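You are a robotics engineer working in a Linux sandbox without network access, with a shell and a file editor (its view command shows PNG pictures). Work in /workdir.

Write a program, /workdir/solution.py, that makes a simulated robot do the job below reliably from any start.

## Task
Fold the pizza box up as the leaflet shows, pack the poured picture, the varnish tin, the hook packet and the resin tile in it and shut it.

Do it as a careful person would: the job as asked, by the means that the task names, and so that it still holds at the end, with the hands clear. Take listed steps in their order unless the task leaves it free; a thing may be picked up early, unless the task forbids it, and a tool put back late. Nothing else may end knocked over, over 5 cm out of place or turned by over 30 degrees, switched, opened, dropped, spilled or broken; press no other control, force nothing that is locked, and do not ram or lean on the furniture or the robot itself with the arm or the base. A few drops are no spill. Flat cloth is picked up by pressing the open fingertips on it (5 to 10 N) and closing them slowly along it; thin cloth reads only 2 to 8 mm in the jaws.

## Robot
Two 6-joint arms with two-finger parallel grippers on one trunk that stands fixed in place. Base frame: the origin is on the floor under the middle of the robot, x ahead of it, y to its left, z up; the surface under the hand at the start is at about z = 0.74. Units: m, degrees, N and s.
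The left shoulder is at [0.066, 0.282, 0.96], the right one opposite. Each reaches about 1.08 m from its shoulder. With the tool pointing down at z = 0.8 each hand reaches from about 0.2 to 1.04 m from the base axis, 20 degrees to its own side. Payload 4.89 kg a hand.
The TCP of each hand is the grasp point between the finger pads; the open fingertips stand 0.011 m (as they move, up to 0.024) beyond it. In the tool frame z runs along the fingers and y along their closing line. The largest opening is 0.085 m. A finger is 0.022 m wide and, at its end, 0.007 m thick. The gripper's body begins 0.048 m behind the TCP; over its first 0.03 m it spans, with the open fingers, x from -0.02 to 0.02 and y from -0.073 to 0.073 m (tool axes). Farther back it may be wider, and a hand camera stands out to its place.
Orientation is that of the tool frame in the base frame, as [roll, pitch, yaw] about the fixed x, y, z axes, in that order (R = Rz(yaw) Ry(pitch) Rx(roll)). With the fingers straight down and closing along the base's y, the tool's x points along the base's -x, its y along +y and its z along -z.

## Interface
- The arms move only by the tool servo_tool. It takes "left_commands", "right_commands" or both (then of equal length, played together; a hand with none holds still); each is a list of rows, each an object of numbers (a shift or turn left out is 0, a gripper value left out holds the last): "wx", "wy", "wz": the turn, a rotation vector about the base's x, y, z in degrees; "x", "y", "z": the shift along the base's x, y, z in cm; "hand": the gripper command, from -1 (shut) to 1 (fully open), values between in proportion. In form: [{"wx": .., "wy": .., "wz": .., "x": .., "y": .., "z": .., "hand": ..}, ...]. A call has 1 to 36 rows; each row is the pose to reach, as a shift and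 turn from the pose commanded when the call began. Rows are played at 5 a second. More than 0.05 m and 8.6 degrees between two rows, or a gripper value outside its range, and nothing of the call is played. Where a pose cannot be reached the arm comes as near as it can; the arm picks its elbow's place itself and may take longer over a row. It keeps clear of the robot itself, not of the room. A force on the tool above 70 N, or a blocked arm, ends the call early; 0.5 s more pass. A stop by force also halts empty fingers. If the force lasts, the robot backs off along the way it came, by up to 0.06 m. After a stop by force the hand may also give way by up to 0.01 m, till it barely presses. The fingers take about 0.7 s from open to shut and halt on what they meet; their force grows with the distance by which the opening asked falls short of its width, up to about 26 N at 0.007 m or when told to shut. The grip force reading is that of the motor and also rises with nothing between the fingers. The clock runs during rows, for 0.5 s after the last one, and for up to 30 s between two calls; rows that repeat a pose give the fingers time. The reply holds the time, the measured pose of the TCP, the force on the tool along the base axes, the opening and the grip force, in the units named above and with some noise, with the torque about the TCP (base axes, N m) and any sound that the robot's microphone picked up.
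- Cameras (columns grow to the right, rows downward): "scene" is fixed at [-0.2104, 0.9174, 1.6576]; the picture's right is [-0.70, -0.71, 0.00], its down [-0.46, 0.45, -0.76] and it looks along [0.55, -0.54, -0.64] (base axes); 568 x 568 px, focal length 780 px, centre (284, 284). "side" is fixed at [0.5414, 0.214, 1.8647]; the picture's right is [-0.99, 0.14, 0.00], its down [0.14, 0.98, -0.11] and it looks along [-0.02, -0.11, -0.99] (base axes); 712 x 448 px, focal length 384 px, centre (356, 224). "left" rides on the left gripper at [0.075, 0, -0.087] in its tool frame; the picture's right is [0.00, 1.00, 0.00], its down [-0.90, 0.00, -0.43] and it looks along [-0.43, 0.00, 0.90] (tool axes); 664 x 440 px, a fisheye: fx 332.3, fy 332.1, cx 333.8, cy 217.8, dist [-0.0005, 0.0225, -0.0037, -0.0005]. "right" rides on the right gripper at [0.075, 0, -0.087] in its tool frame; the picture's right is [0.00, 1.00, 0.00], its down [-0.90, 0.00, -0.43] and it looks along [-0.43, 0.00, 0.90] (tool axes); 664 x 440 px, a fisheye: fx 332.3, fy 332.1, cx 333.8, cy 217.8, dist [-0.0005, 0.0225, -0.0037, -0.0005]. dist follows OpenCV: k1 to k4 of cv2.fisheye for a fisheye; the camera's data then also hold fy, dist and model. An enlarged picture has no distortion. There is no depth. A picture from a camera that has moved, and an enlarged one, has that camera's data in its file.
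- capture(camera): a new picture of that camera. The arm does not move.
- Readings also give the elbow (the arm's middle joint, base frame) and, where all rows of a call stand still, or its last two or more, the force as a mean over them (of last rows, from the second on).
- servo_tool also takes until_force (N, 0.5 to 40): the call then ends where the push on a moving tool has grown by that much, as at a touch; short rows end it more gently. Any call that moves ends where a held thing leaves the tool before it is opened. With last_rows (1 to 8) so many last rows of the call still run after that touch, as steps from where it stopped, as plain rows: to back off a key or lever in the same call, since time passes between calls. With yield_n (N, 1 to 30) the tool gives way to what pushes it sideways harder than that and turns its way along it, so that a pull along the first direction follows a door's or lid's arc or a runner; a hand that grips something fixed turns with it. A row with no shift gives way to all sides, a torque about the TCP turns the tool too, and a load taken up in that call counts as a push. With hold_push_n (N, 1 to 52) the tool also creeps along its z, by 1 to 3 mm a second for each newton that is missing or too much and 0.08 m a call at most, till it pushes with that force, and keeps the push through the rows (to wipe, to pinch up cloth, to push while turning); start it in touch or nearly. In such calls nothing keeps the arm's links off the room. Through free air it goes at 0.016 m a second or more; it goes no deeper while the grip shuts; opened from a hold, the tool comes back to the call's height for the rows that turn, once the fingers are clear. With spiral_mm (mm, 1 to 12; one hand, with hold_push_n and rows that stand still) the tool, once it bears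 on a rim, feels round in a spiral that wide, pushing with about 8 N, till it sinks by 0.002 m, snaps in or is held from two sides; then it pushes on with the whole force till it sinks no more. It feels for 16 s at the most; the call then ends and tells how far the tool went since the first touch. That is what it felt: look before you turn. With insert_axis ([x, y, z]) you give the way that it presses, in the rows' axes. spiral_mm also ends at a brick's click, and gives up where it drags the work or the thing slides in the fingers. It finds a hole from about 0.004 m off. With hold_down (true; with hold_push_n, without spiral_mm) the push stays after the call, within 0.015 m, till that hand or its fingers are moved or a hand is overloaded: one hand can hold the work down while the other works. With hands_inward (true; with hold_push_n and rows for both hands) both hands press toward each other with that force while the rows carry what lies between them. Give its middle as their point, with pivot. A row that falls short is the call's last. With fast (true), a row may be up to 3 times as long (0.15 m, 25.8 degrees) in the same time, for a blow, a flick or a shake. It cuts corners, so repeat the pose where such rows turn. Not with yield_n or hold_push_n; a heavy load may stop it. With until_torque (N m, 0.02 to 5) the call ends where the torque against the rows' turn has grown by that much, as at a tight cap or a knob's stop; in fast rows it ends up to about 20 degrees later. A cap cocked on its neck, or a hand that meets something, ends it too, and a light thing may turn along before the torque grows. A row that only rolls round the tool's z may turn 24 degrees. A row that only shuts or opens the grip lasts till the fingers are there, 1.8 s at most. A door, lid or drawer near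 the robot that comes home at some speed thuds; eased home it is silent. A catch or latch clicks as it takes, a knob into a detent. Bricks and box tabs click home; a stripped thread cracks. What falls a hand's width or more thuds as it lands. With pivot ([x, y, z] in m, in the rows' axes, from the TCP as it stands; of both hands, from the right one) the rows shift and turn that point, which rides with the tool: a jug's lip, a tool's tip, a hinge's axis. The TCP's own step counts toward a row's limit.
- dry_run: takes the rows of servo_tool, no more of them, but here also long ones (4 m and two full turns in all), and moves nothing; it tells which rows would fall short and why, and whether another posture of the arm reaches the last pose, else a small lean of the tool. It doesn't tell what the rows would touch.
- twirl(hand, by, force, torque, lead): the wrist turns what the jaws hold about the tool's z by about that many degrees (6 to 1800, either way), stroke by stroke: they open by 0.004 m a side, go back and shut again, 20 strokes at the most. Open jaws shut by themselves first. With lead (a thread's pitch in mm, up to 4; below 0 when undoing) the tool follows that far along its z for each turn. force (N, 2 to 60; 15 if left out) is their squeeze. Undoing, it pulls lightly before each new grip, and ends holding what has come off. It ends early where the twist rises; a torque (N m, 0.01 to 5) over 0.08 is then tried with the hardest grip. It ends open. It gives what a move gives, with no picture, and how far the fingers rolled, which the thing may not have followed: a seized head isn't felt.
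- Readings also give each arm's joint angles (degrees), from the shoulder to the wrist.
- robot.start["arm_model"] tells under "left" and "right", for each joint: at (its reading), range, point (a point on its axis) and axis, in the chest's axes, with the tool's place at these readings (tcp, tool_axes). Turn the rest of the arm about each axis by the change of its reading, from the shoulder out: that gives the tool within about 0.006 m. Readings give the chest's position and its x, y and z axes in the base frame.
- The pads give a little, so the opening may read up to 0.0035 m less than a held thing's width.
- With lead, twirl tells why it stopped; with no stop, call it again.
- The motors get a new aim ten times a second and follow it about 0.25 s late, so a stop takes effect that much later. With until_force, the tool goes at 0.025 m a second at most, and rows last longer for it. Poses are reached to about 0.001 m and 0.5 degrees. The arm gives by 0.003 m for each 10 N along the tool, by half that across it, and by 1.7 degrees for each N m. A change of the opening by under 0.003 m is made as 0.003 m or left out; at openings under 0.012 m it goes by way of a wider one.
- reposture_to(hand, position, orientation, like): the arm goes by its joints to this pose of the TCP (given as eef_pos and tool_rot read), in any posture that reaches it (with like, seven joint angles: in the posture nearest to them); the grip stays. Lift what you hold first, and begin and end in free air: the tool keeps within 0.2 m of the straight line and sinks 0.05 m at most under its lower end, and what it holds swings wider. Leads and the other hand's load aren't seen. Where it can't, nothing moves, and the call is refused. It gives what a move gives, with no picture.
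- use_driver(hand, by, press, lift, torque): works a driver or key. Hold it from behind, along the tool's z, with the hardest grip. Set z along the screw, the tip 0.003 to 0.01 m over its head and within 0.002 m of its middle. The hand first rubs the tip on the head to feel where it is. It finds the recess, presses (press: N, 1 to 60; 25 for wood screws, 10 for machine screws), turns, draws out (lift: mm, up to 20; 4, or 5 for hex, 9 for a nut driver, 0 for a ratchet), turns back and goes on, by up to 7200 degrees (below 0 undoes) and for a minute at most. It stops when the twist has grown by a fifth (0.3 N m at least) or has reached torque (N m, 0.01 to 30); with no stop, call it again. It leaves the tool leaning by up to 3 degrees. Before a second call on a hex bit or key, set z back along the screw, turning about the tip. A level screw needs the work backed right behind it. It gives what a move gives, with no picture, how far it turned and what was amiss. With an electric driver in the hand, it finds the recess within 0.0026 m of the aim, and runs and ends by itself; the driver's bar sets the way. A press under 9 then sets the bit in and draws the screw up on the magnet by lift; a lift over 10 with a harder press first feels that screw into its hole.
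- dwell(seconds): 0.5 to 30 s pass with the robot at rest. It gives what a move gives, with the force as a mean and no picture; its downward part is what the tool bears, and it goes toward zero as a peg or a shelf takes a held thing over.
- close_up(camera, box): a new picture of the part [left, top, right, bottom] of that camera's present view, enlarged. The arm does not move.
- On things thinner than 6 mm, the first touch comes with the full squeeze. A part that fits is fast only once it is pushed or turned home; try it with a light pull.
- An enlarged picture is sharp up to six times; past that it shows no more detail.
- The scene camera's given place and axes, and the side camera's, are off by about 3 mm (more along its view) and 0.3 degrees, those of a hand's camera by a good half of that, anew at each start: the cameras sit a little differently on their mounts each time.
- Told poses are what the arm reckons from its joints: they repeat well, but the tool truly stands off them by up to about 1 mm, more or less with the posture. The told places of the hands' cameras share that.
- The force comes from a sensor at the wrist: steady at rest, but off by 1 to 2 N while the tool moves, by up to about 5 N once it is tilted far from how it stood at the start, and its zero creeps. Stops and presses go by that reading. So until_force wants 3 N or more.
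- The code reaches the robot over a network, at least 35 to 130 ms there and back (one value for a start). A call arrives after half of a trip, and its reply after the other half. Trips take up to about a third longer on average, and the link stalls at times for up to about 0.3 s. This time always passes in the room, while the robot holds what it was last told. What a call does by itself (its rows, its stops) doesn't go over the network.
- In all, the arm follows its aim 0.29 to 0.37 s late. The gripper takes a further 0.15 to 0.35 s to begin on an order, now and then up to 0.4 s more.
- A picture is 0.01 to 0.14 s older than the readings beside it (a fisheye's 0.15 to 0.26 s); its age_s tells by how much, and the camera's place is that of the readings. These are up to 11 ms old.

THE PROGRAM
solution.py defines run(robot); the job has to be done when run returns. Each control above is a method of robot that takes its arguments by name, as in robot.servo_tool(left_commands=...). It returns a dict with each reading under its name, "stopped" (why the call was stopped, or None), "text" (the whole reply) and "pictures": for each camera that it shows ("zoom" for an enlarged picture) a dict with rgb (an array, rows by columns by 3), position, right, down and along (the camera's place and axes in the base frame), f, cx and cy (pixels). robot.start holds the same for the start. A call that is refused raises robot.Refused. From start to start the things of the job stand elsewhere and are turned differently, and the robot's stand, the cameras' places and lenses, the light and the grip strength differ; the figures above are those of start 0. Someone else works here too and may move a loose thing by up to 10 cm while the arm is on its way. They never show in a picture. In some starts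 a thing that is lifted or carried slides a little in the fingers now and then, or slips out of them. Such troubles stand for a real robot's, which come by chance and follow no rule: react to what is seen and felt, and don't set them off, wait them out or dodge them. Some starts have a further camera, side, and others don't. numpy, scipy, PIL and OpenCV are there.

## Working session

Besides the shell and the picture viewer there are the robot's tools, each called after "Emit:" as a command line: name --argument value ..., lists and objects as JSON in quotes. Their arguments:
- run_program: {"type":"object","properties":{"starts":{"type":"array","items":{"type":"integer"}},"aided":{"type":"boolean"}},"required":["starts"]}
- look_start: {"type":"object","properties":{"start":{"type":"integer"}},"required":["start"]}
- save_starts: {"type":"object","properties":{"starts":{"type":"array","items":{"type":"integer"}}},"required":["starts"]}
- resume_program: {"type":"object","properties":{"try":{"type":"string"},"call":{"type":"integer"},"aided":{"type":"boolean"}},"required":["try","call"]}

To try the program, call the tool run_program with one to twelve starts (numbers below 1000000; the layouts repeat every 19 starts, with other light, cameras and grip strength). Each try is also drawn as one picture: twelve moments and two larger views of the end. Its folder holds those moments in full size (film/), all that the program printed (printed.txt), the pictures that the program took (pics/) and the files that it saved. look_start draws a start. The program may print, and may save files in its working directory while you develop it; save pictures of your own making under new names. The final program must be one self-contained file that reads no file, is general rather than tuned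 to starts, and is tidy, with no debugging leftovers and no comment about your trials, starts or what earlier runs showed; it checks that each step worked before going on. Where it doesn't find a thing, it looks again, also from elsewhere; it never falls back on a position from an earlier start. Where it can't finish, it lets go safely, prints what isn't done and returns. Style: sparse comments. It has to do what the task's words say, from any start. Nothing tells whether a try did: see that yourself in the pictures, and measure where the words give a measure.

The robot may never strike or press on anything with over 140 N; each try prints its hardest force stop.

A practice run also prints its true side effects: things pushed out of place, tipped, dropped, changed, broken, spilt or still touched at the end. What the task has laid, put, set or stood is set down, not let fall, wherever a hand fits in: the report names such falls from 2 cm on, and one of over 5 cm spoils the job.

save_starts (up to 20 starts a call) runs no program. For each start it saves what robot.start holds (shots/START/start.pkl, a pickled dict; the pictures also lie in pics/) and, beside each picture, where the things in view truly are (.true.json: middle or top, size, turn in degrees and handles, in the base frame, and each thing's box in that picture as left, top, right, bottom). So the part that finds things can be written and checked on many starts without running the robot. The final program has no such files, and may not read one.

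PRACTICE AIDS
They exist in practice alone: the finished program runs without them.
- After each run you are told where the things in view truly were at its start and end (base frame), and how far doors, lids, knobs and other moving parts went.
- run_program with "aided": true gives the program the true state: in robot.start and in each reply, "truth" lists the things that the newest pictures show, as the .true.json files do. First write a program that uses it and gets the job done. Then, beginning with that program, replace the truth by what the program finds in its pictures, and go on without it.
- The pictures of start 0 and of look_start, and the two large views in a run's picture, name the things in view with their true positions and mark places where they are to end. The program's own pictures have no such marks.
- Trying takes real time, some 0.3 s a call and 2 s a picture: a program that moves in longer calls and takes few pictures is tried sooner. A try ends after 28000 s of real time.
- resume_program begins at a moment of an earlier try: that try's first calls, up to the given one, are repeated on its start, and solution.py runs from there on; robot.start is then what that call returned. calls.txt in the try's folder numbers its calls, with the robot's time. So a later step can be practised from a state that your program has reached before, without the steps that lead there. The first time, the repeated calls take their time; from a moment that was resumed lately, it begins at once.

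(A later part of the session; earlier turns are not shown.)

Emit:
run_program --starts '[0,3,8,13,15,18,21,31]' --aided true

```text
start 0: the program ran to its end; ended at 16 s after 15 calls; force stops 0; side effects: none; picture: runs/032_start0/film.png
truly, at the start (base frame, m): pizza box middle [0.536, 0.169, 0.741], turned 173.0 degrees; poured picture middle [0.559, 0.478, 0.748], turned -149.0 degrees; pizza box inside top [0.536, 0.168, 0.743], turned 173.0 degrees; varnish tin middle [0.674, 0.45, 0.749], turned -86.0 degrees; hook packet middle [0.693, -0.201, 0.749], turned 59.0 degrees; resin tile middle [0.459, -0.274, 0.748], turned -9.0 degrees; pizza box wall top middle [0.554, 0.316, 0.741], turned to -0.0 degrees (shut 90.0, open 0.0); pizza box front wall middle [0.551, 0.289, 0.741], turned to -0.0 degrees (shut 90.0, open 0.0); pizza box inner wall middle [0.558, 0.343, 0.741], turned to 0.0 degrees (shut 90.0, open 0.0); pizza box right front ear middle [0.436, 0.305, 0.741], turned to -0.0 degrees (shut 90.0, open 0.0); pizza box left front ear middle [0.666, 0.277, 0.741], turned to -0.0 degrees (shut 90.0, open 0.0); pizza box right side middle [0.421, 0.184, 0.741], turned to 0.0 degrees (shut 90.0, open 0.0); pizza box left side middle [0.651, 0.155, 0.741], turned to 0.0 degrees (shut 90.0, open 0.0); pizza box lid flap middle [0.493, -0.175, 0.741], turned to 0.0 degrees (shut 90.0, open 0.0); pizza box lid middle [0.507, -0.065, 0.741], turned to 0.0 degrees (shut 90.0, open 0.0); pizza box left lid wing middle [0.612, -0.081, 0.741], turned to 0.0 degrees (shut 90.0, open 0.0)
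truly, at the end (base frame, m): pizza box middle [0.536, 0.169, 0.741], turned 173.0 degrees; poured picture middle [0.559, 0.478, 0.748], turned -149.0 degrees; pizza box inside top [0.536, 0.168, 0.743], turned 173.0 degrees; varnish tin middle [0.674, 0.45, 0.749], turned -86.0 degrees; hook packet middle [0.693, -0.201, 0.749], turned 59.0 degrees; resin tile middle [0.459, -0.274, 0.748], turned -9.0 degrees; pizza box lid middle [0.507, -0.065, 0.741], turned to 0.0 degrees (shut 90.0, open 0.0); pizza box front wall middle [0.551, 0.289, 0.741], turned to -0.0 degrees (shut 90.0, open 0.0); pizza box wall top middle [0.554, 0.316, 0.741], turned to -0.0 degrees (shut 90.0, open 0.0); pizza box lid flap middle [0.493, -0.175, 0.741], turned to 0.0 degrees (shut 90.0, open 0.0); pizza box inner wall middle [0.558, 0.343, 0.741], turned to 0.0 degrees (shut 90.0, open 0.0); pizza box left lid wing middle [0.612, -0.081, 0.741], turned to 0.0 degrees (shut 90.0, open 0.0); pizza box right lid wing middle [0.402, -0.055, 0.741], turned to 0.0 degrees (shut 90.0, open 0.0); pizza box right front ear middle [0.436, 0.305, 0.741], turned to -0.0 degrees (shut 90.0, open 0.0); pizza box left front ear middle [0.666, 0.277, 0.741], turned to -0.0 degrees (shut 90.0, open 0.0); pizza box right side middle [0.421, 0.184, 0.741], turned to 0.0 degrees (shut 90.0, open 0.0)
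truly, parts that move: pizza box wall top turns from 90 (shut) to 0 (open) degrees: -0 at the start, -0 to -0 on the way, -0 at the end; pizza box front wall turns from 90 (shut) to 0 (open) degrees: -0 at the start, -0 to -0 on the way, -0 at the end; pizza box inner wall turns from 90 (shut) to 0 (open) degrees: 0 at the start, 0 to 0 on the way, 0 at the end; pizza box right front ear turns from 90 (shut) to 0 (open) degrees: -0 at the start, -0 to -0 on the way, -0 at the end; pizza box left front ear turns from 90 (shut) to 0 (open) degrees: -0 at the start, -0 to -0 on the way, -0 at the end; pizza box right side turns from 90 (shut) to 0 (open) degrees: 0 at the start, 0 to 0 on the way, 0 at the end; pizza box left side turns from 90 (shut) to 0 (open) degrees: 0 at the start, 0 to 0 on the way, 0 at the end; pizza box lid flap turns from 90 (shut) to 0 (open) degrees: 0 at the start, 0 to 0 on the way, 0 at the end
edge 0.37900000000000006

start 3: the program ran to its end; ended at 16 s after 15 calls; force stops 0; side effects: none; picture: runs/032_start3/film.png
truly, at the start (base frame, m): pizza box middle [0.616, -0.046, 0.741], turned -21.0 degrees; poured picture middle [0.546, 0.368, 0.748], turned -71.0 degrees; pizza box inside top [0.617, -0.044, 0.743], turned -21.0 degrees; varnish tin middle [0.489, 0.203, 0.749], turned -123.0 degrees; hook packet middle [0.47, -0.244, 0.749], turned 25.0 degrees; resin tile middle [0.861, -0.472, 0.748], turned 10.0 degrees; pizza box right front ear middle [0.681, -0.201, 0.741], turned to -0.0 degrees (shut 90.0, open 0.0); pizza box left lid wing middle [0.601, 0.216, 0.741], turned to 0.0 degrees (shut 90.0, open 0.0); pizza box inner wall middle [0.554, -0.21, 0.741], turned to 0.0 degrees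 (shut 90.0, open 0.0); pizza box left back ear middle [0.55, 0.107, 0.741], turned to 0.0 degrees (shut 90.0, open 0.0); pizza box wall top middle [0.564, -0.184, 0.741], turned to -0.0 degrees (shut 90.0, open 0.0); pizza box front wall middle [0.573, -0.159, 0.741], turned to -0.0 degrees (shut 90.0, open 0.0); pizza box lid middle [0.699, 0.175, 0.741], turned to 0.0 degrees (shut 90.0, open 0.0); pizza box back wall middle [0.659, 0.067, 0.741], turned to -0.0 degrees (shut 90.0, open 0.0); pizza box lid flap middle [0.738, 0.279, 0.741], turned to 0.0 degrees (shut 90.0, open 0.0); pizza box right side middle [0.724, -0.087, 0.741], turned to 0.0 degrees (shut 90.0, open 0.0)
truly, at the end (base frame, m): pizza box middle [0.616, -0.046, 0.741], turned -21.0 degrees; poured picture middle [0.546, 0.368, 0.748], turned -71.0 degrees; pizza box inside top [0.617, -0.044, 0.743], turned -21.0 degrees; varnish tin middle [0.489, 0.203, 0.749], turned -123.0 degrees; hook packet middle [0.47, -0.244, 0.749], turned 25.0 degrees; resin tile middle [0.861, -0.472, 0.748], turned 10.0 degrees; pizza box lid middle [0.699, 0.175, 0.741], turned to 0.0 degrees (shut 90.0, open 0.0); pizza box front wall middle [0.573, -0.159, 0.741], turned to -0.0 degrees (shut 90.0, open 0.0); pizza box wall top middle [0.564, -0.184, 0.741], turned to -0.0 degrees (shut 90.0, open 0.0); pizza box lid flap middle [0.738, 0.279, 0.741], turned to 0.0 degrees (shut 90.0, open 0.0); pizza box inner wall middle [0.554, -0.21, 0.741], turned to 0.0 degrees (shut 90.0, open 0.0); pizza box right lid wing middle [0.799, 0.141, 0.741], turned to 0.0 degrees (shut 90.0, open 0.0); pizza box left lid wing middle [0.601, 0.216, 0.741], turned to 0.0 degrees (shut 90.0, open 0.0); pizza box right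 front ear middle [0.681, -0.201, 0.741], turned to -0.0 degrees (shut 90.0, open 0.0); pizza box left front ear middle [0.465, -0.12, 0.741], turned to -0.0 degrees (shut 90.0, open 0.0); pizza box back wall middle [0.659, 0.067, 0.741], turned to -0.0 degrees (shut 90.0, open 0.0)
truly, parts that move: pizza box right front ear turns from 90 (shut) to 0 (open) degrees: -0 at the start, -0 to -0 on the way, -0 at the end; pizza box left lid wing turns from 90 (shut) to 0 (open) degrees: 0 at the start, 0 to 0 on the way, 0 at the end; pizza box inner wall turns from 90 (shut) to 0 (open) degrees: 0 at the start, 0 to 0 on the way, 0 at the end; pizza box left back ear turns from 90 (shut) to 0 (open) degrees: 0 at the start, 0 to 0 on the way, 0 at the end; pizza box wall top turns from 90 (shut) to 0 (open) degrees: -0 at the start, -0 to -0 on the way, -0 at the end; pizza box front wall turns from 90 (shut) to 0 (open) degrees: -0 at the start, -0 to -0 on the way, -0 at the end; pizza box lid turns from 90 (shut) to 0 (open) degrees: 0 at the start, 0 to 0 on the way, 0 at the end; pizza box back wall turns from 90 (shut) to 0 (open) degrees: -0 at the start, -0 to -0 on the way, -0 at the end
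edge 0.4290000000000001

start 8: the program ran to its end; ended at 18 s after 15 calls; force stops 0; side effects: none; picture: runs/032_start8/film.png
truly, at the start (base frame, m): pizza box middle [0.783, 0.093, 0.741], turned -172.0 degrees; poured picture middle [0.701, 0.454, 0.748], turned -35.0 degrees; pizza box inside top [0.783, 0.091, 0.743], turned -172.0 degrees; varnish tin middle [0.603, 0.339, 0.749], turned 92.0 degrees; hook packet middle [0.873, -0.357, 0.749], turned -51.0 degrees; resin tile middle [0.666, -0.449, 0.748], turned -134.0 degrees; pizza box right front ear middle [0.65, 0.197, 0.741], turned to -0.0 degrees (shut 90.0, open 0.0); pizza box right lid wing middle [0.713, -0.16, 0.741], turned to 0.0 degrees (shut 90.0, open 0.0); pizza box right back ear middle [0.686, -0.043, 0.741], turned to 0.0 degrees (shut 90.0, open 0.0); pizza box inner wall middle [0.757, 0.266, 0.741], turned to 0.0 degrees (shut 90.0, open 0.0); pizza box wall top middle [0.761, 0.239, 0.741], turned to -0.0 degrees (shut 90.0, open 0.0); pizza box right side middle [0.668, 0.076, 0.741], turned to 0.0 degrees (shut 90.0, open 0.0); pizza box front wall middle [0.765, 0.212, 0.741], turned to -0.0 degrees (shut 90.0, open 0.0); pizza box lid middle [0.817, -0.141, 0.741], turned to 0.0 degrees (shut 90.0, open 0.0); pizza box back wall middle [0.8, -0.027, 0.741], turned to -0.0 degrees (shut 90.0, open 0.0); pizza box lid flap middle [0.834, -0.251, 0.741], turned to 0.0 degrees (shut 90.0, open 0.0)
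truly, at the end (base frame, m): pizza box middle [0.783, 0.093, 0.741], turned -172.0 degrees; poured picture middle [0.701, 0.454, 0.748], turned -35.0 degrees; pizza box inside top [0.783, 0.091, 0.743], turned -172.0 degrees; varnish tin middle [0.603, 0.339, 0.749], turned 92.0 degrees; hook packet middle [0.873, -0.357, 0.749], turned -51.0 degrees; resin tile middle [0.666, -0.449, 0.748], turned -134.0 degrees; pizza box lid middle [0.817, -0.141, 0.741], turned to 0.0 degrees (shut 90.0, open 0.0); pizza box front wall middle [0.765, 0.212, 0.741], turned to -0.0 degrees (shut 90.0, open 0.0); pizza box wall top middle [0.761, 0.239, 0.741], turned to -0.0 degrees (shut 90.0, open 0.0); pizza box lid flap middle [0.834, -0.251, 0.741], turned to 0.0 degrees (shut 90.0, open 0.0); pizza box inner wall middle [0.757, 0.266, 0.741], turned to 0.0 degrees (shut 90.0, open 0.0); pizza box left lid wing middle [0.922, -0.129, 0.741], turned to 0.0 degrees (shut 90.0, open 0.0); pizza box right lid wing middle [0.713, -0.16, 0.741], turned to 0.0 degrees (shut 90.0, open 0.0); pizza box left front ear middle [0.879, 0.231, 0.741], turned to -0.0 degrees (shut 90.0, open 0.0); pizza box right front ear middle [0.65, 0.197, 0.741], turned to -0.0 degrees (shut 90.0, open 0.0); pizza box back wall middle [0.8, -0.027, 0.741], turned to -0.0 degrees (shut 90.0, open 0.0)
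truly, parts that move: pizza box right front ear turns from 90 (shut) to 0 (open) degrees: -0 at the start, -0 to -0 on the way, -0 at the end; pizza box right lid wing turns from 90 (shut) to 0 (open) degrees: 0 at the start, 0 to 0 on the way, 0 at the end; pizza box right back ear turns from 90 (shut) to 0 (open) degrees: 0 at the start, 0 to 0 on the way, 0 at the end; pizza box inner wall turns from 90 (shut) to 0 (open) degrees: 0 at the start, 0 to 0 on the way, 0 at the end; pizza box wall top turns from 90 (shut) to 0 (open) degrees: -0 at the start, -0 to -0 on the way, -0 at the end; pizza box right side turns from 90 (shut) to 0 (open) degrees: 0 at the start, 0 to 0 on the way, 0 at the end; pizza box front wall turns from 90 (shut) to 0 (open) degrees: -0 at the start, -0 to -0 on the way, -0 at the end; pizza box lid turns from 90 (shut) to 0 (open) degrees: 0 at the start, 0 to 0 on the way, 0 at the end
edge 0.5250000000000002

start 13: the program ran to its end; ended at 16 s after 15 calls; force stops 0; side effects: none; picture: runs/032_start13/film.png
truly, at the start (base frame, m): pizza box middle [0.809, 0.137, 0.741], turned 178.0 degrees; poured picture middle [0.971, 0.376, 0.748], turned -167.0 degrees; pizza box inside top [0.808, 0.135, 0.743], turned 178.0 degrees; varnish tin middle [0.608, 0.026, 0.749], turned 155.0 degrees; hook packet middle [0.601, -0.324, 0.749], turned -146.0 degrees; resin tile middle [0.833, -0.429, 0.748], turned -16.0 degrees; pizza box lid flap middle [0.796, -0.21, 0.741], turned to 0.0 degrees (shut 90.0, open 0.0); pizza box right lid wing middle [0.694, -0.099, 0.741], turned to 0.0 degrees (shut 90.0, open 0.0); pizza box lid middle [0.8, -0.099, 0.741], turned to 0.0 degrees (shut 90.0, open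 0.0); pizza box right side middle [0.693, 0.141, 0.741], turned to 0.0 degrees (shut 90.0, open 0.0); pizza box right front ear middle [0.697, 0.263, 0.741], turned to -0.0 degrees (shut 90.0, open 0.0); pizza box right back ear middle [0.689, 0.021, 0.741], turned to 0.0 degrees (shut 90.0, open 0.0); pizza box left lid wing middle [0.906, -0.106, 0.741], turned to 0.0 degrees (shut 90.0, open 0.0); pizza box front wall middle [0.813, 0.257, 0.741], turned to -0.0 degrees (shut 90.0, open 0.0); pizza box wall top middle [0.814, 0.285, 0.741], turned to -0.0 degrees (shut 90.0, open 0.0); pizza box back wall middle [0.804, 0.016, 0.741], turned to -0.0 degrees (shut 90.0, open 0.0)
truly, at the end (base frame, m): pizza box middle [0.809, 0.137, 0.741], turned 178.0 degrees; poured picture middle [0.971, 0.376, 0.748], turned -167.0 degrees; pizza box inside top [0.808, 0.135, 0.743], turned 178.0 degrees; varnish tin middle [0.608, 0.026, 0.749], turned 155.0 degrees; hook packet middle [0.601, -0.324, 0.749], turned -146.0 degrees; resin tile middle [0.833, -0.429, 0.748], turned -16.0 degrees; pizza box lid middle [0.8, -0.099, 0.741], turned to 0.0 degrees (shut 90.0, open 0.0); pizza box front wall middle [0.813, 0.257, 0.741], turned to -0.0 degrees (shut 90.0, open 0.0); pizza box wall top middle [0.814, 0.285, 0.741], turned to -0.0 degrees (shut 90.0, open 0.0); pizza box lid flap middle [0.796, -0.21, 0.741], turned to 0.0 degrees (shut 90.0, open 0.0); pizza box inner wall middle [0.815, 0.312, 0.741], turned to 0.0 degrees (shut 90.0, open 0.0); pizza box left lid wing middle [0.906, -0.106, 0.741], turned to 0.0 degrees (shut 90.0, open 0.0); pizza box right lid wing middle [0.694, -0.099, 0.741], turned to 0.0 degrees (shut 90.0, open 0.0); pizza box left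 front ear middle [0.928, 0.255, 0.741], turned to -0.0 degrees (shut 90.0, open 0.0); pizza box right front ear middle [0.697, 0.263, 0.741], turned to -0.0 degrees (shut 90.0, open 0.0); pizza box left side middle [0.924, 0.133, 0.741], turned to 0.0 degrees (shut 90.0, open 0.0)
truly, parts that move: pizza box lid flap turns from 90 (shut) to 0 (open) degrees: 0 at the start, 0 to 0 on the way, 0 at the end; pizza box right lid wing turns from 90 (shut) to 0 (open) degrees: 0 at the start, 0 to 0 on the way, 0 at the end; pizza box lid turns from 90 (shut) to 0 (open) degrees: 0 at the start, 0 to 0 on the way, 0 at the end; pizza box right side turns from 90 (shut) to 0 (open) degrees: 0 at the start, 0 to 0 on the way, 0 at the end; pizza box right front ear turns from 90 (shut) to 0 (open) degrees: -0 at the start, -0 to -0 on the way, -0 at the end; pizza box right back ear turns from 90 (shut) to 0 (open) degrees: 0 at the start, 0 to 0 on the way, 0 at the end; pizza box left lid wing turns from 90 (shut) to 0 (open) degrees: 0 at the start, 0 to 0 on the way, 0 at the end; pizza box front wall turns from 90 (shut) to 0 (open) degrees: -0 at the start, -0 to -0 on the way, -0 at the end
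edge 0.5230000000000002

start 15: the program ran to its end; ended at 16 s after 15 calls; force stops 0; side effects: none; picture: runs/032_start15/film.png
truly, at the start (base frame, m): pizza box middle [0.589, 0.156, 0.741], turned 154.0 degrees; poured picture middle [0.781, 0.41, 0.748], turned 39.0 degrees; pizza box inside top [0.588, 0.154, 0.743], turned 154.0 degrees; varnish tin middle [0.528, 0.501, 0.749], turned 38.0 degrees; hook packet middle [0.665, -0.277, 0.749], turned -90.0 degrees; resin tile middle [0.857, -0.244, 0.748], turned -6.0 degrees; pizza box inner wall middle [0.666, 0.313, 0.741], turned to 0.0 degrees (shut 90.0, open 0.0); pizza box right front ear middle [0.539, 0.316, 0.741], turned to -0.0 degrees (shut 90.0, open 0.0); pizza box wall top middle [0.654, 0.289, 0.741], turned to -0.0 degrees (shut 90.0, open 0.0); pizza box front wall middle [0.642, 0.264, 0.741], turned to -0.0 degrees (shut 90.0, open 0.0); pizza box left lid wing middle [0.579, -0.106, 0.741], turned to 0.0 degrees (shut 90.0, open 0.0); pizza box lid middle [0.485, -0.057, 0.741], turned to 0.0 degrees (shut 90.0, open 0.0); pizza box lid flap middle [0.437, -0.156, 0.741], turned to 0.0 degrees (shut 90.0, open 0.0); pizza box left front ear middle [0.747, 0.215, 0.741], turned to -0.0 degrees (shut 90.0, open 0.0); pizza box right side middle [0.485, 0.206, 0.741], turned to 0.0 degrees (shut 90.0, open 0.0); pizza box left back ear middle [0.64, -0.003, 0.741], turned to 0.0 degrees (shut 90.0, open 0.0)
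truly, at the end (base frame, m): pizza box middle [0.589, 0.156, 0.741], turned 154.0 degrees; poured picture middle [0.781, 0.41, 0.748], turned 39.0 degrees; pizza box inside top [0.588, 0.154, 0.743], turned 154.0 degrees; varnish tin middle [0.528, 0.501, 0.749], turned 38.0 degrees; hook packet middle [0.665, -0.277, 0.749], turned -90.0 degrees; resin tile middle [0.857, -0.244, 0.748], turned -6.0 degrees; pizza box lid middle [0.485, -0.057, 0.741], turned to 0.0 degrees (shut 90.0, open 0.0); pizza box front wall middle [0.642, 0.264, 0.741], turned to -0.0 degrees (shut 90.0, open 0.0); pizza box wall top middle [0.654, 0.289, 0.741], turned to -0.0 degrees (shut 90.0, open 0.0); pizza box lid flap middle [0.437, -0.156, 0.741], turned to 0.0 degrees (shut 90.0, open 0.0); pizza box inner wall middle [0.666, 0.313, 0.741], turned to 0.0 degrees (shut 90.0, open 0.0); pizza box right lid wing middle [0.389, -0.013, 0.741], turned to 0.0 degrees (shut 90.0, open 0.0); pizza box left lid wing middle [0.579, -0.106, 0.741], turned to 0.0 degrees (shut 90.0, open 0.0); pizza box right front ear middle [0.539, 0.316, 0.741], turned to -0.0 degrees (shut 90.0, open 0.0); pizza box left front ear middle [0.747, 0.215, 0.741], turned to -0.0 degrees (shut 90.0, open 0.0); pizza box back wall middle [0.536, 0.047, 0.741], turned to -0.0 degrees (shut 90.0, open 0.0)
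truly, parts that move: pizza box inner wall turns from 90 (shut) to 0 (open) degrees: 0 at the start, 0 to 0 on the way, 0 at the end; pizza box right front ear turns from 90 (shut) to 0 (open) degrees: -0 at the start, -0 to -0 on the way, -0 at the end; pizza box wall top turns from 90 (shut) to 0 (open) degrees: -0 at the start, -0 to -0 on the way, -0 at the end; pizza box front wall turns from 90 (shut) to 0 (open) degrees: -0 at the start, -0 to -0 on the way, -0 at the end; pizza box left lid wing turns from 90 (shut) to 0 (open) degrees: 0 at the start, 0 to 0 on the way, 0 at the end; pizza box lid turns from 90 (shut) to 0 (open) degrees: 0 at the start, 0 to 0 on the way, 0 at the end; pizza box lid flap turns from 90 (shut) to 0 (open) degrees: 0 at the start, 0 to 0 on the way, 0 at the end; pizza box left front ear turns from 90 (shut) to 0 (open) degrees: -0 at the start, -0 to -0 on the way, -0 at the end
edge 0.37900000000000006

start 18: the program ran to its end; ended at 18 s after 15 calls; force stops 0; side effects: none; picture: runs/032_start18/film.png
truly, at the start (base frame, m): pizza box middle [0.655, 0.112, 0.741], turned 164.0 degrees; poured picture middle [0.703, 0.408, 0.748], turned -66.0 degrees; pizza box inside top [0.654, 0.111, 0.743], turned 164.0 degrees; varnish tin middle [0.498, 0.529, 0.749], turned 29.0 degrees; hook packet middle [0.735, -0.311, 0.749], turned -138.0 degrees; resin tile middle [0.665, -0.389, 0.748], turned -82.0 degrees; pizza box left lid wing middle [0.693, -0.147, 0.741], turned to 0.0 degrees (shut 90.0, open 0.0); pizza box lid middle [0.592, -0.115, 0.741], turned to 0.0 degrees (shut 90.0, open 0.0); pizza box left back ear middle [0.734, -0.034, 0.741], turned to 0.0 degrees (shut 90.0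, open 0.0); pizza box back wall middle [0.622, -0.004, 0.741], turned to -0.0 degrees (shut 90.0, open 0.0); pizza box lid flap middle [0.562, -0.222, 0.741], turned to 0.0 degrees (shut 90.0, open 0.0); pizza box right lid wing middle [0.489, -0.09, 0.741], turned to 0.0 degrees (shut 90.0, open 0.0); pizza box right back ear middle [0.511, 0.028, 0.741], turned to 0.0 degrees (shut 90.0, open 0.0); pizza box right front ear middle [0.576, 0.261, 0.741], turned to -0.0 degrees (shut 90.0, open 0.0); pizza box left side middle [0.766, 0.081, 0.741], turned to 0.0 degrees (shut 90.0, open 0.0); pizza box inner wall middle [0.702, 0.281, 0.741], turned to 0.0 degrees (shut 90.0, open 0.0)
truly, at the end (base frame, m): pizza box middle [0.655, 0.112, 0.741], turned 164.0 degrees; poured picture middle [0.703, 0.408, 0.748], turned -66.0 degrees; pizza box inside top [0.654, 0.111, 0.743], turned 164.0 degrees; varnish tin middle [0.498, 0.529, 0.749], turned 29.0 degrees; hook packet middle [0.735, -0.311, 0.749], turned -138.0 degrees; resin tile middle [0.665, -0.389, 0.748], turned -82.0 degrees; pizza box lid middle [0.592, -0.115, 0.741], turned to 0.0 degrees (shut 90.0, open 0.0); pizza box front wall middle [0.687, 0.229, 0.741], turned to -0.0 degrees (shut 90.0, open 0.0); pizza box wall top middle [0.694, 0.255, 0.741], turned to -0.0 degrees (shut 90.0, open 0.0); pizza box lid flap middle [0.562, -0.222, 0.741], turned to 0.0 degrees (shut 90.0, open 0.0); pizza box inner wall middle [0.702, 0.281, 0.741], turned to 0.0 degrees (shut 90.0, open 0.0); pizza box right lid wing middle [0.489, -0.09, 0.741], turned to 0.0 degrees (shut 90.0, open 0.0); pizza box left lid wing middle [0.693, -0.147, 0.741], turned to 0.0 degrees (shut 90.0, open 0.0); pizza box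 left front ear middle [0.799, 0.2, 0.741], turned to -0.0 degrees (shut 90.0, open 0.0); pizza box right front ear middle [0.576, 0.261, 0.741], turned to -0.0 degrees (shut 90.0, open 0.0); pizza box back wall middle [0.622, -0.004, 0.741], turned to -0.0 degrees (shut 90.0, open 0.0)
truly, parts that move: pizza box left lid wing turns from 90 (shut) to 0 (open) degrees: 0 at the start, 0 to 0 on the way, 0 at the end; pizza box lid turns from 90 (shut) to 0 (open) degrees: 0 at the start, 0 to 0 on the way, 0 at the end; pizza box left back ear turns from 90 (shut) to 0 (open) degrees: 0 at the start, 0 to 0 on the way, 0 at the end; pizza box back wall turns from 90 (shut) to 0 (open) degrees: -0 at the start, -0 to -0 on the way, -0 at the end; pizza box lid flap turns from 90 (shut) to 0 (open) degrees: 0 at the start, 0 to 0 on the way, 0 at the end; pizza box right lid wing turns from 90 (shut) to 0 (open) degrees: 0 at the start, 0 to 0 on the way, 0 at the end; pizza box right back ear turns from 90 (shut) to 0 (open) degrees: 0 at the start, 0 to 0 on the way, 0 at the end; pizza box right front ear turns from 90 (shut) to 0 (open) degrees: -0 at the start, -0 to -0 on the way, -0 at the end
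edge 0.4290000000000001

start 21: the program ran to its end; ended at 16 s after 15 calls; force stops 0; side effects: none; picture: runs/032_start21/film.png
truly, at the start (base frame, m): pizza box middle [0.754, 0.126, 0.741], turned -180.0 degrees; poured picture middle [0.709, 0.497, 0.748], turned 111.0 degrees; pizza box inside top [0.754, 0.124, 0.743], turned -180.0 degrees; varnish tin middle [0.681, 0.389, 0.749], turned 101.0 degrees; hook packet middle [0.781, -0.316, 0.749], turned 19.0 degrees; resin tile middle [0.954, -0.25, 0.748], turned 139.0 degrees; pizza box right lid wing middle [0.65, -0.115, 0.741], turned to 0.0 degrees (shut 90.0, open 0.0); pizza box right back ear middle [0.639, 0.004, 0.741], turned to 0.0 degrees (shut 90.0, open 0.0); pizza box lid middle [0.756, -0.111, 0.741], turned to 0.0 degrees (shut 90.0, open 0.0); pizza box right front ear middle [0.637, 0.247, 0.741], turned to -0.0 degrees (shut 90.0, open 0.0); pizza box inner wall middle [0.752, 0.301, 0.741], turned to 0.0 degrees (shut 90.0, open 0.0); pizza box lid flap middle [0.757, -0.222, 0.741], turned to 0.0 degrees (shut 90.0, open 0.0); pizza box back wall middle [0.755, 0.005, 0.741], turned to -0.0 degrees (shut 90.0, open 0.0); pizza box wall top middle [0.752, 0.274, 0.741], turned to -0.0 degrees (shut 90.0, open 0.0); pizza box front wall middle [0.753, 0.246, 0.741], turned to -0.0 degrees (shut 90.0, open 0.0); pizza box right side middle [0.638, 0.125, 0.741], turned to 0.0 degrees (shut 90.0, open 0.0)
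truly, at the end (base frame, m): pizza box middle [0.754, 0.126, 0.741], turned -180.0 degrees; poured picture middle [0.709, 0.497, 0.748], turned 111.0 degrees; pizza box inside top [0.754, 0.124, 0.743], turned -180.0 degrees; varnish tin middle [0.681, 0.389, 0.749], turned 101.0 degrees; hook packet middle [0.781, -0.316, 0.749], turned 19.0 degrees; resin tile middle [0.954, -0.25, 0.748], turned 139.0 degrees; pizza box lid middle [0.756, -0.111, 0.741], turned to 0.0 degrees (shut 90.0, open 0.0); pizza box front wall middle [0.753, 0.246, 0.741], turned to -0.0 degrees (shut 90.0, open 0.0); pizza box wall top middle [0.752, 0.274, 0.741], turned to -0.0 degrees (shut 90.0, open 0.0); pizza box lid flap middle [0.757, -0.222, 0.741], turned to 0.0 degrees (shut 90.0, open 0.0); pizza box inner wall middle [0.752, 0.301, 0.741], turned to 0.0 degrees (shut 90.0, open 0.0); pizza box right lid wing middle [0.65, -0.115, 0.741], turned to 0.0 degrees (shut 90.0, open 0.0); pizza box left lid wing middle [0.862, -0.113, 0.741], turned to 0.0 degrees (shut 90.0, open 0.0); pizza box left front ear middle [0.868, 0.249, 0.741], turned to -0.0 degrees (shut 90.0, open 0.0); pizza box right front ear middle [0.637, 0.247, 0.741], turned to -0.0 degrees (shut 90.0, open 0.0); pizza box back wall middle [0.755, 0.005, 0.741], turned to -0.0 degrees (shut 90.0, open 0.0)
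truly, parts that move: pizza box right lid wing turns from 90 (shut) to 0 (open) degrees: 0 at the start, 0 to 0 on the way, 0 at the end; pizza box right back ear turns from 90 (shut) to 0 (open) degrees: 0 at the start, 0 to 0 on the way, 0 at the end; pizza box lid turns from 90 (shut) to 0 (open) degrees: 0 at the start, 0 to 0 on the way, 0 at the end; pizza box right front ear turns from 90 (shut) to 0 (open) degrees: -0 at the start, -0 to -0 on the way, -0 at the end; pizza box inner wall turns from 90 (shut) to 0 (open) degrees: 0 at the start, 0 to 0 on the way, 0 at the end; pizza box lid flap turns from 90 (shut) to 0 (open) degrees: 0 at the start, 0 to 0 on the way, 0 at the end; pizza box back wall turns from 90 (shut) to 0 (open) degrees: -0 at the start, -0 to -0 on the way, -0 at the end; pizza box wall top turns from 90 (shut) to 0 (open) degrees: -0 at the start, -0 to -0 on the way, -0 at the end
edge 0.5730000000000003

start 31: the program ran to its end; ended at 18 s after 15 calls; force stops 0; side effects: none; picture: runs/032_start31/film.png
truly, at the start (base frame, m): pizza box middle [0.636, 0.017, 0.741], turned 149.0 degrees; poured picture middle [0.694, 0.407, 0.748], turned -167.0 degrees; pizza box inside top [0.636, 0.016, 0.743], turned 149.0 degrees; varnish tin middle [0.56, 0.235, 0.749], turned 115.0 degrees; hook packet middle [0.898, -0.411, 0.749], turned -38.0 degrees; resin tile middle [0.887, -0.314, 0.748], turned 135.0 degrees; pizza box inner wall middle [0.727, 0.167, 0.741], turned to 0.0 degrees (shut 90.0, open 0.0); pizza box right front ear middle [0.601, 0.182, 0.741], turned to -0.0 degrees (shut 90.0, open 0.0); pizza box wall top middle [0.713, 0.144, 0.741], turned to -0.0 degrees (shut 90.0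, open 0.0); pizza box front wall middle [0.699, 0.121, 0.741], turned to -0.0 degrees (shut 90.0, open 0.0); pizza box lid flap middle [0.457, -0.28, 0.741], turned to 0.0 degrees (shut 90.0, open 0.0); pizza box left front ear middle [0.799, 0.063, 0.741], turned to -0.0 degrees (shut 90.0, open 0.0); pizza box right side middle [0.537, 0.077, 0.741], turned to 0.0 degrees (shut 90.0, open 0.0)
truly, at the end (base frame, m): pizza box middle [0.636, 0.017, 0.741], turned 149.0 degrees; poured picture middle [0.694, 0.407, 0.748], turned -167.0 degrees; pizza box inside top [0.636, 0.016, 0.743], turned 149.0 degrees; varnish tin middle [0.56, 0.235, 0.749], turned 115.0 degrees; hook packet middle [0.898, -0.411, 0.749], turned -38.0 degrees; resin tile middle [0.887, -0.314, 0.748], turned 135.0 degrees; pizza box lid middle [0.514, -0.185, 0.741], turned to 0.0 degrees (shut 90.0, open 0.0); pizza box front wall middle [0.699, 0.121, 0.741], turned to -0.0 degrees (shut 90.0, open 0.0); pizza box wall top middle [0.713, 0.144, 0.741], turned to -0.0 degrees (shut 90.0, open 0.0); pizza box lid flap middle [0.457, -0.28, 0.741], turned to 0.0 degrees (shut 90.0, open 0.0); pizza box inner wall middle [0.727, 0.167, 0.741], turned to 0.0 degrees (shut 90.0, open 0.0); pizza box left lid wing middle [0.603, -0.242, 0.741], turned to 0.0 degrees (shut 90.0, open 0.0); pizza box right lid wing middle [0.422, -0.133, 0.741], turned to 0.0 degrees (shut 90.0, open 0.0); pizza box left front ear middle [0.799, 0.063, 0.741], turned to -0.0 degrees (shut 90.0, open 0.0); pizza box right front ear middle [0.601, 0.182, 0.741], turned to -0.0 degrees (shut 90.0, open 0.0); pizza box left side middle [0.735, -0.042, 0.741], turned to 0.0 degrees (shut 90.0, open 0.0)
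truly, parts that move: pizza box inner wall turns from 90 (shut) to 0 (open) degrees: 0 at the start, 0 to 0 on the way, 0 at the end; pizza box right front ear turns from 90 (shut) to 0 (open) degrees: -0 at the start, -0 to -0 on the way, -0 at the end; pizza box wall top turns from 90 (shut) to 0 (open) degrees: -0 at the start, -0 to -0 on the way, -0 at the end; pizza box front wall turns from 90 (shut) to 0 (open) degrees: -0 at the start, -0 to -0 on the way, -0 at the end; pizza box lid flap turns from 90 (shut) to 0 (open) degrees: 0 at the start, 0 to 0 on the way, 0 at the end; pizza box left front ear turns from 90 (shut) to 0 (open) degrees: -0 at the start, -0 to -0 on the way, -0 at the end; pizza box right side turns from 90 (shut) to 0 (open) degrees: 0 at the start, 0 to 0 on the way, 0 at the end; pizza box lid turns from 90 (shut) to 0 (open) degrees: 0 at the start, 0 to 0 on the way, 0 at the end
edge 0.47500000000000014
```

```bash
cd /workdir; ls runs | tail -8; cat runs/03[2-9]*/log.txt | grep -v "y[-0-9]* t0 $" | cut -c1-330
```

```text
032_start0
032_start13
032_start15
032_start18
032_start21
032_start3
032_start31
032_start8
```

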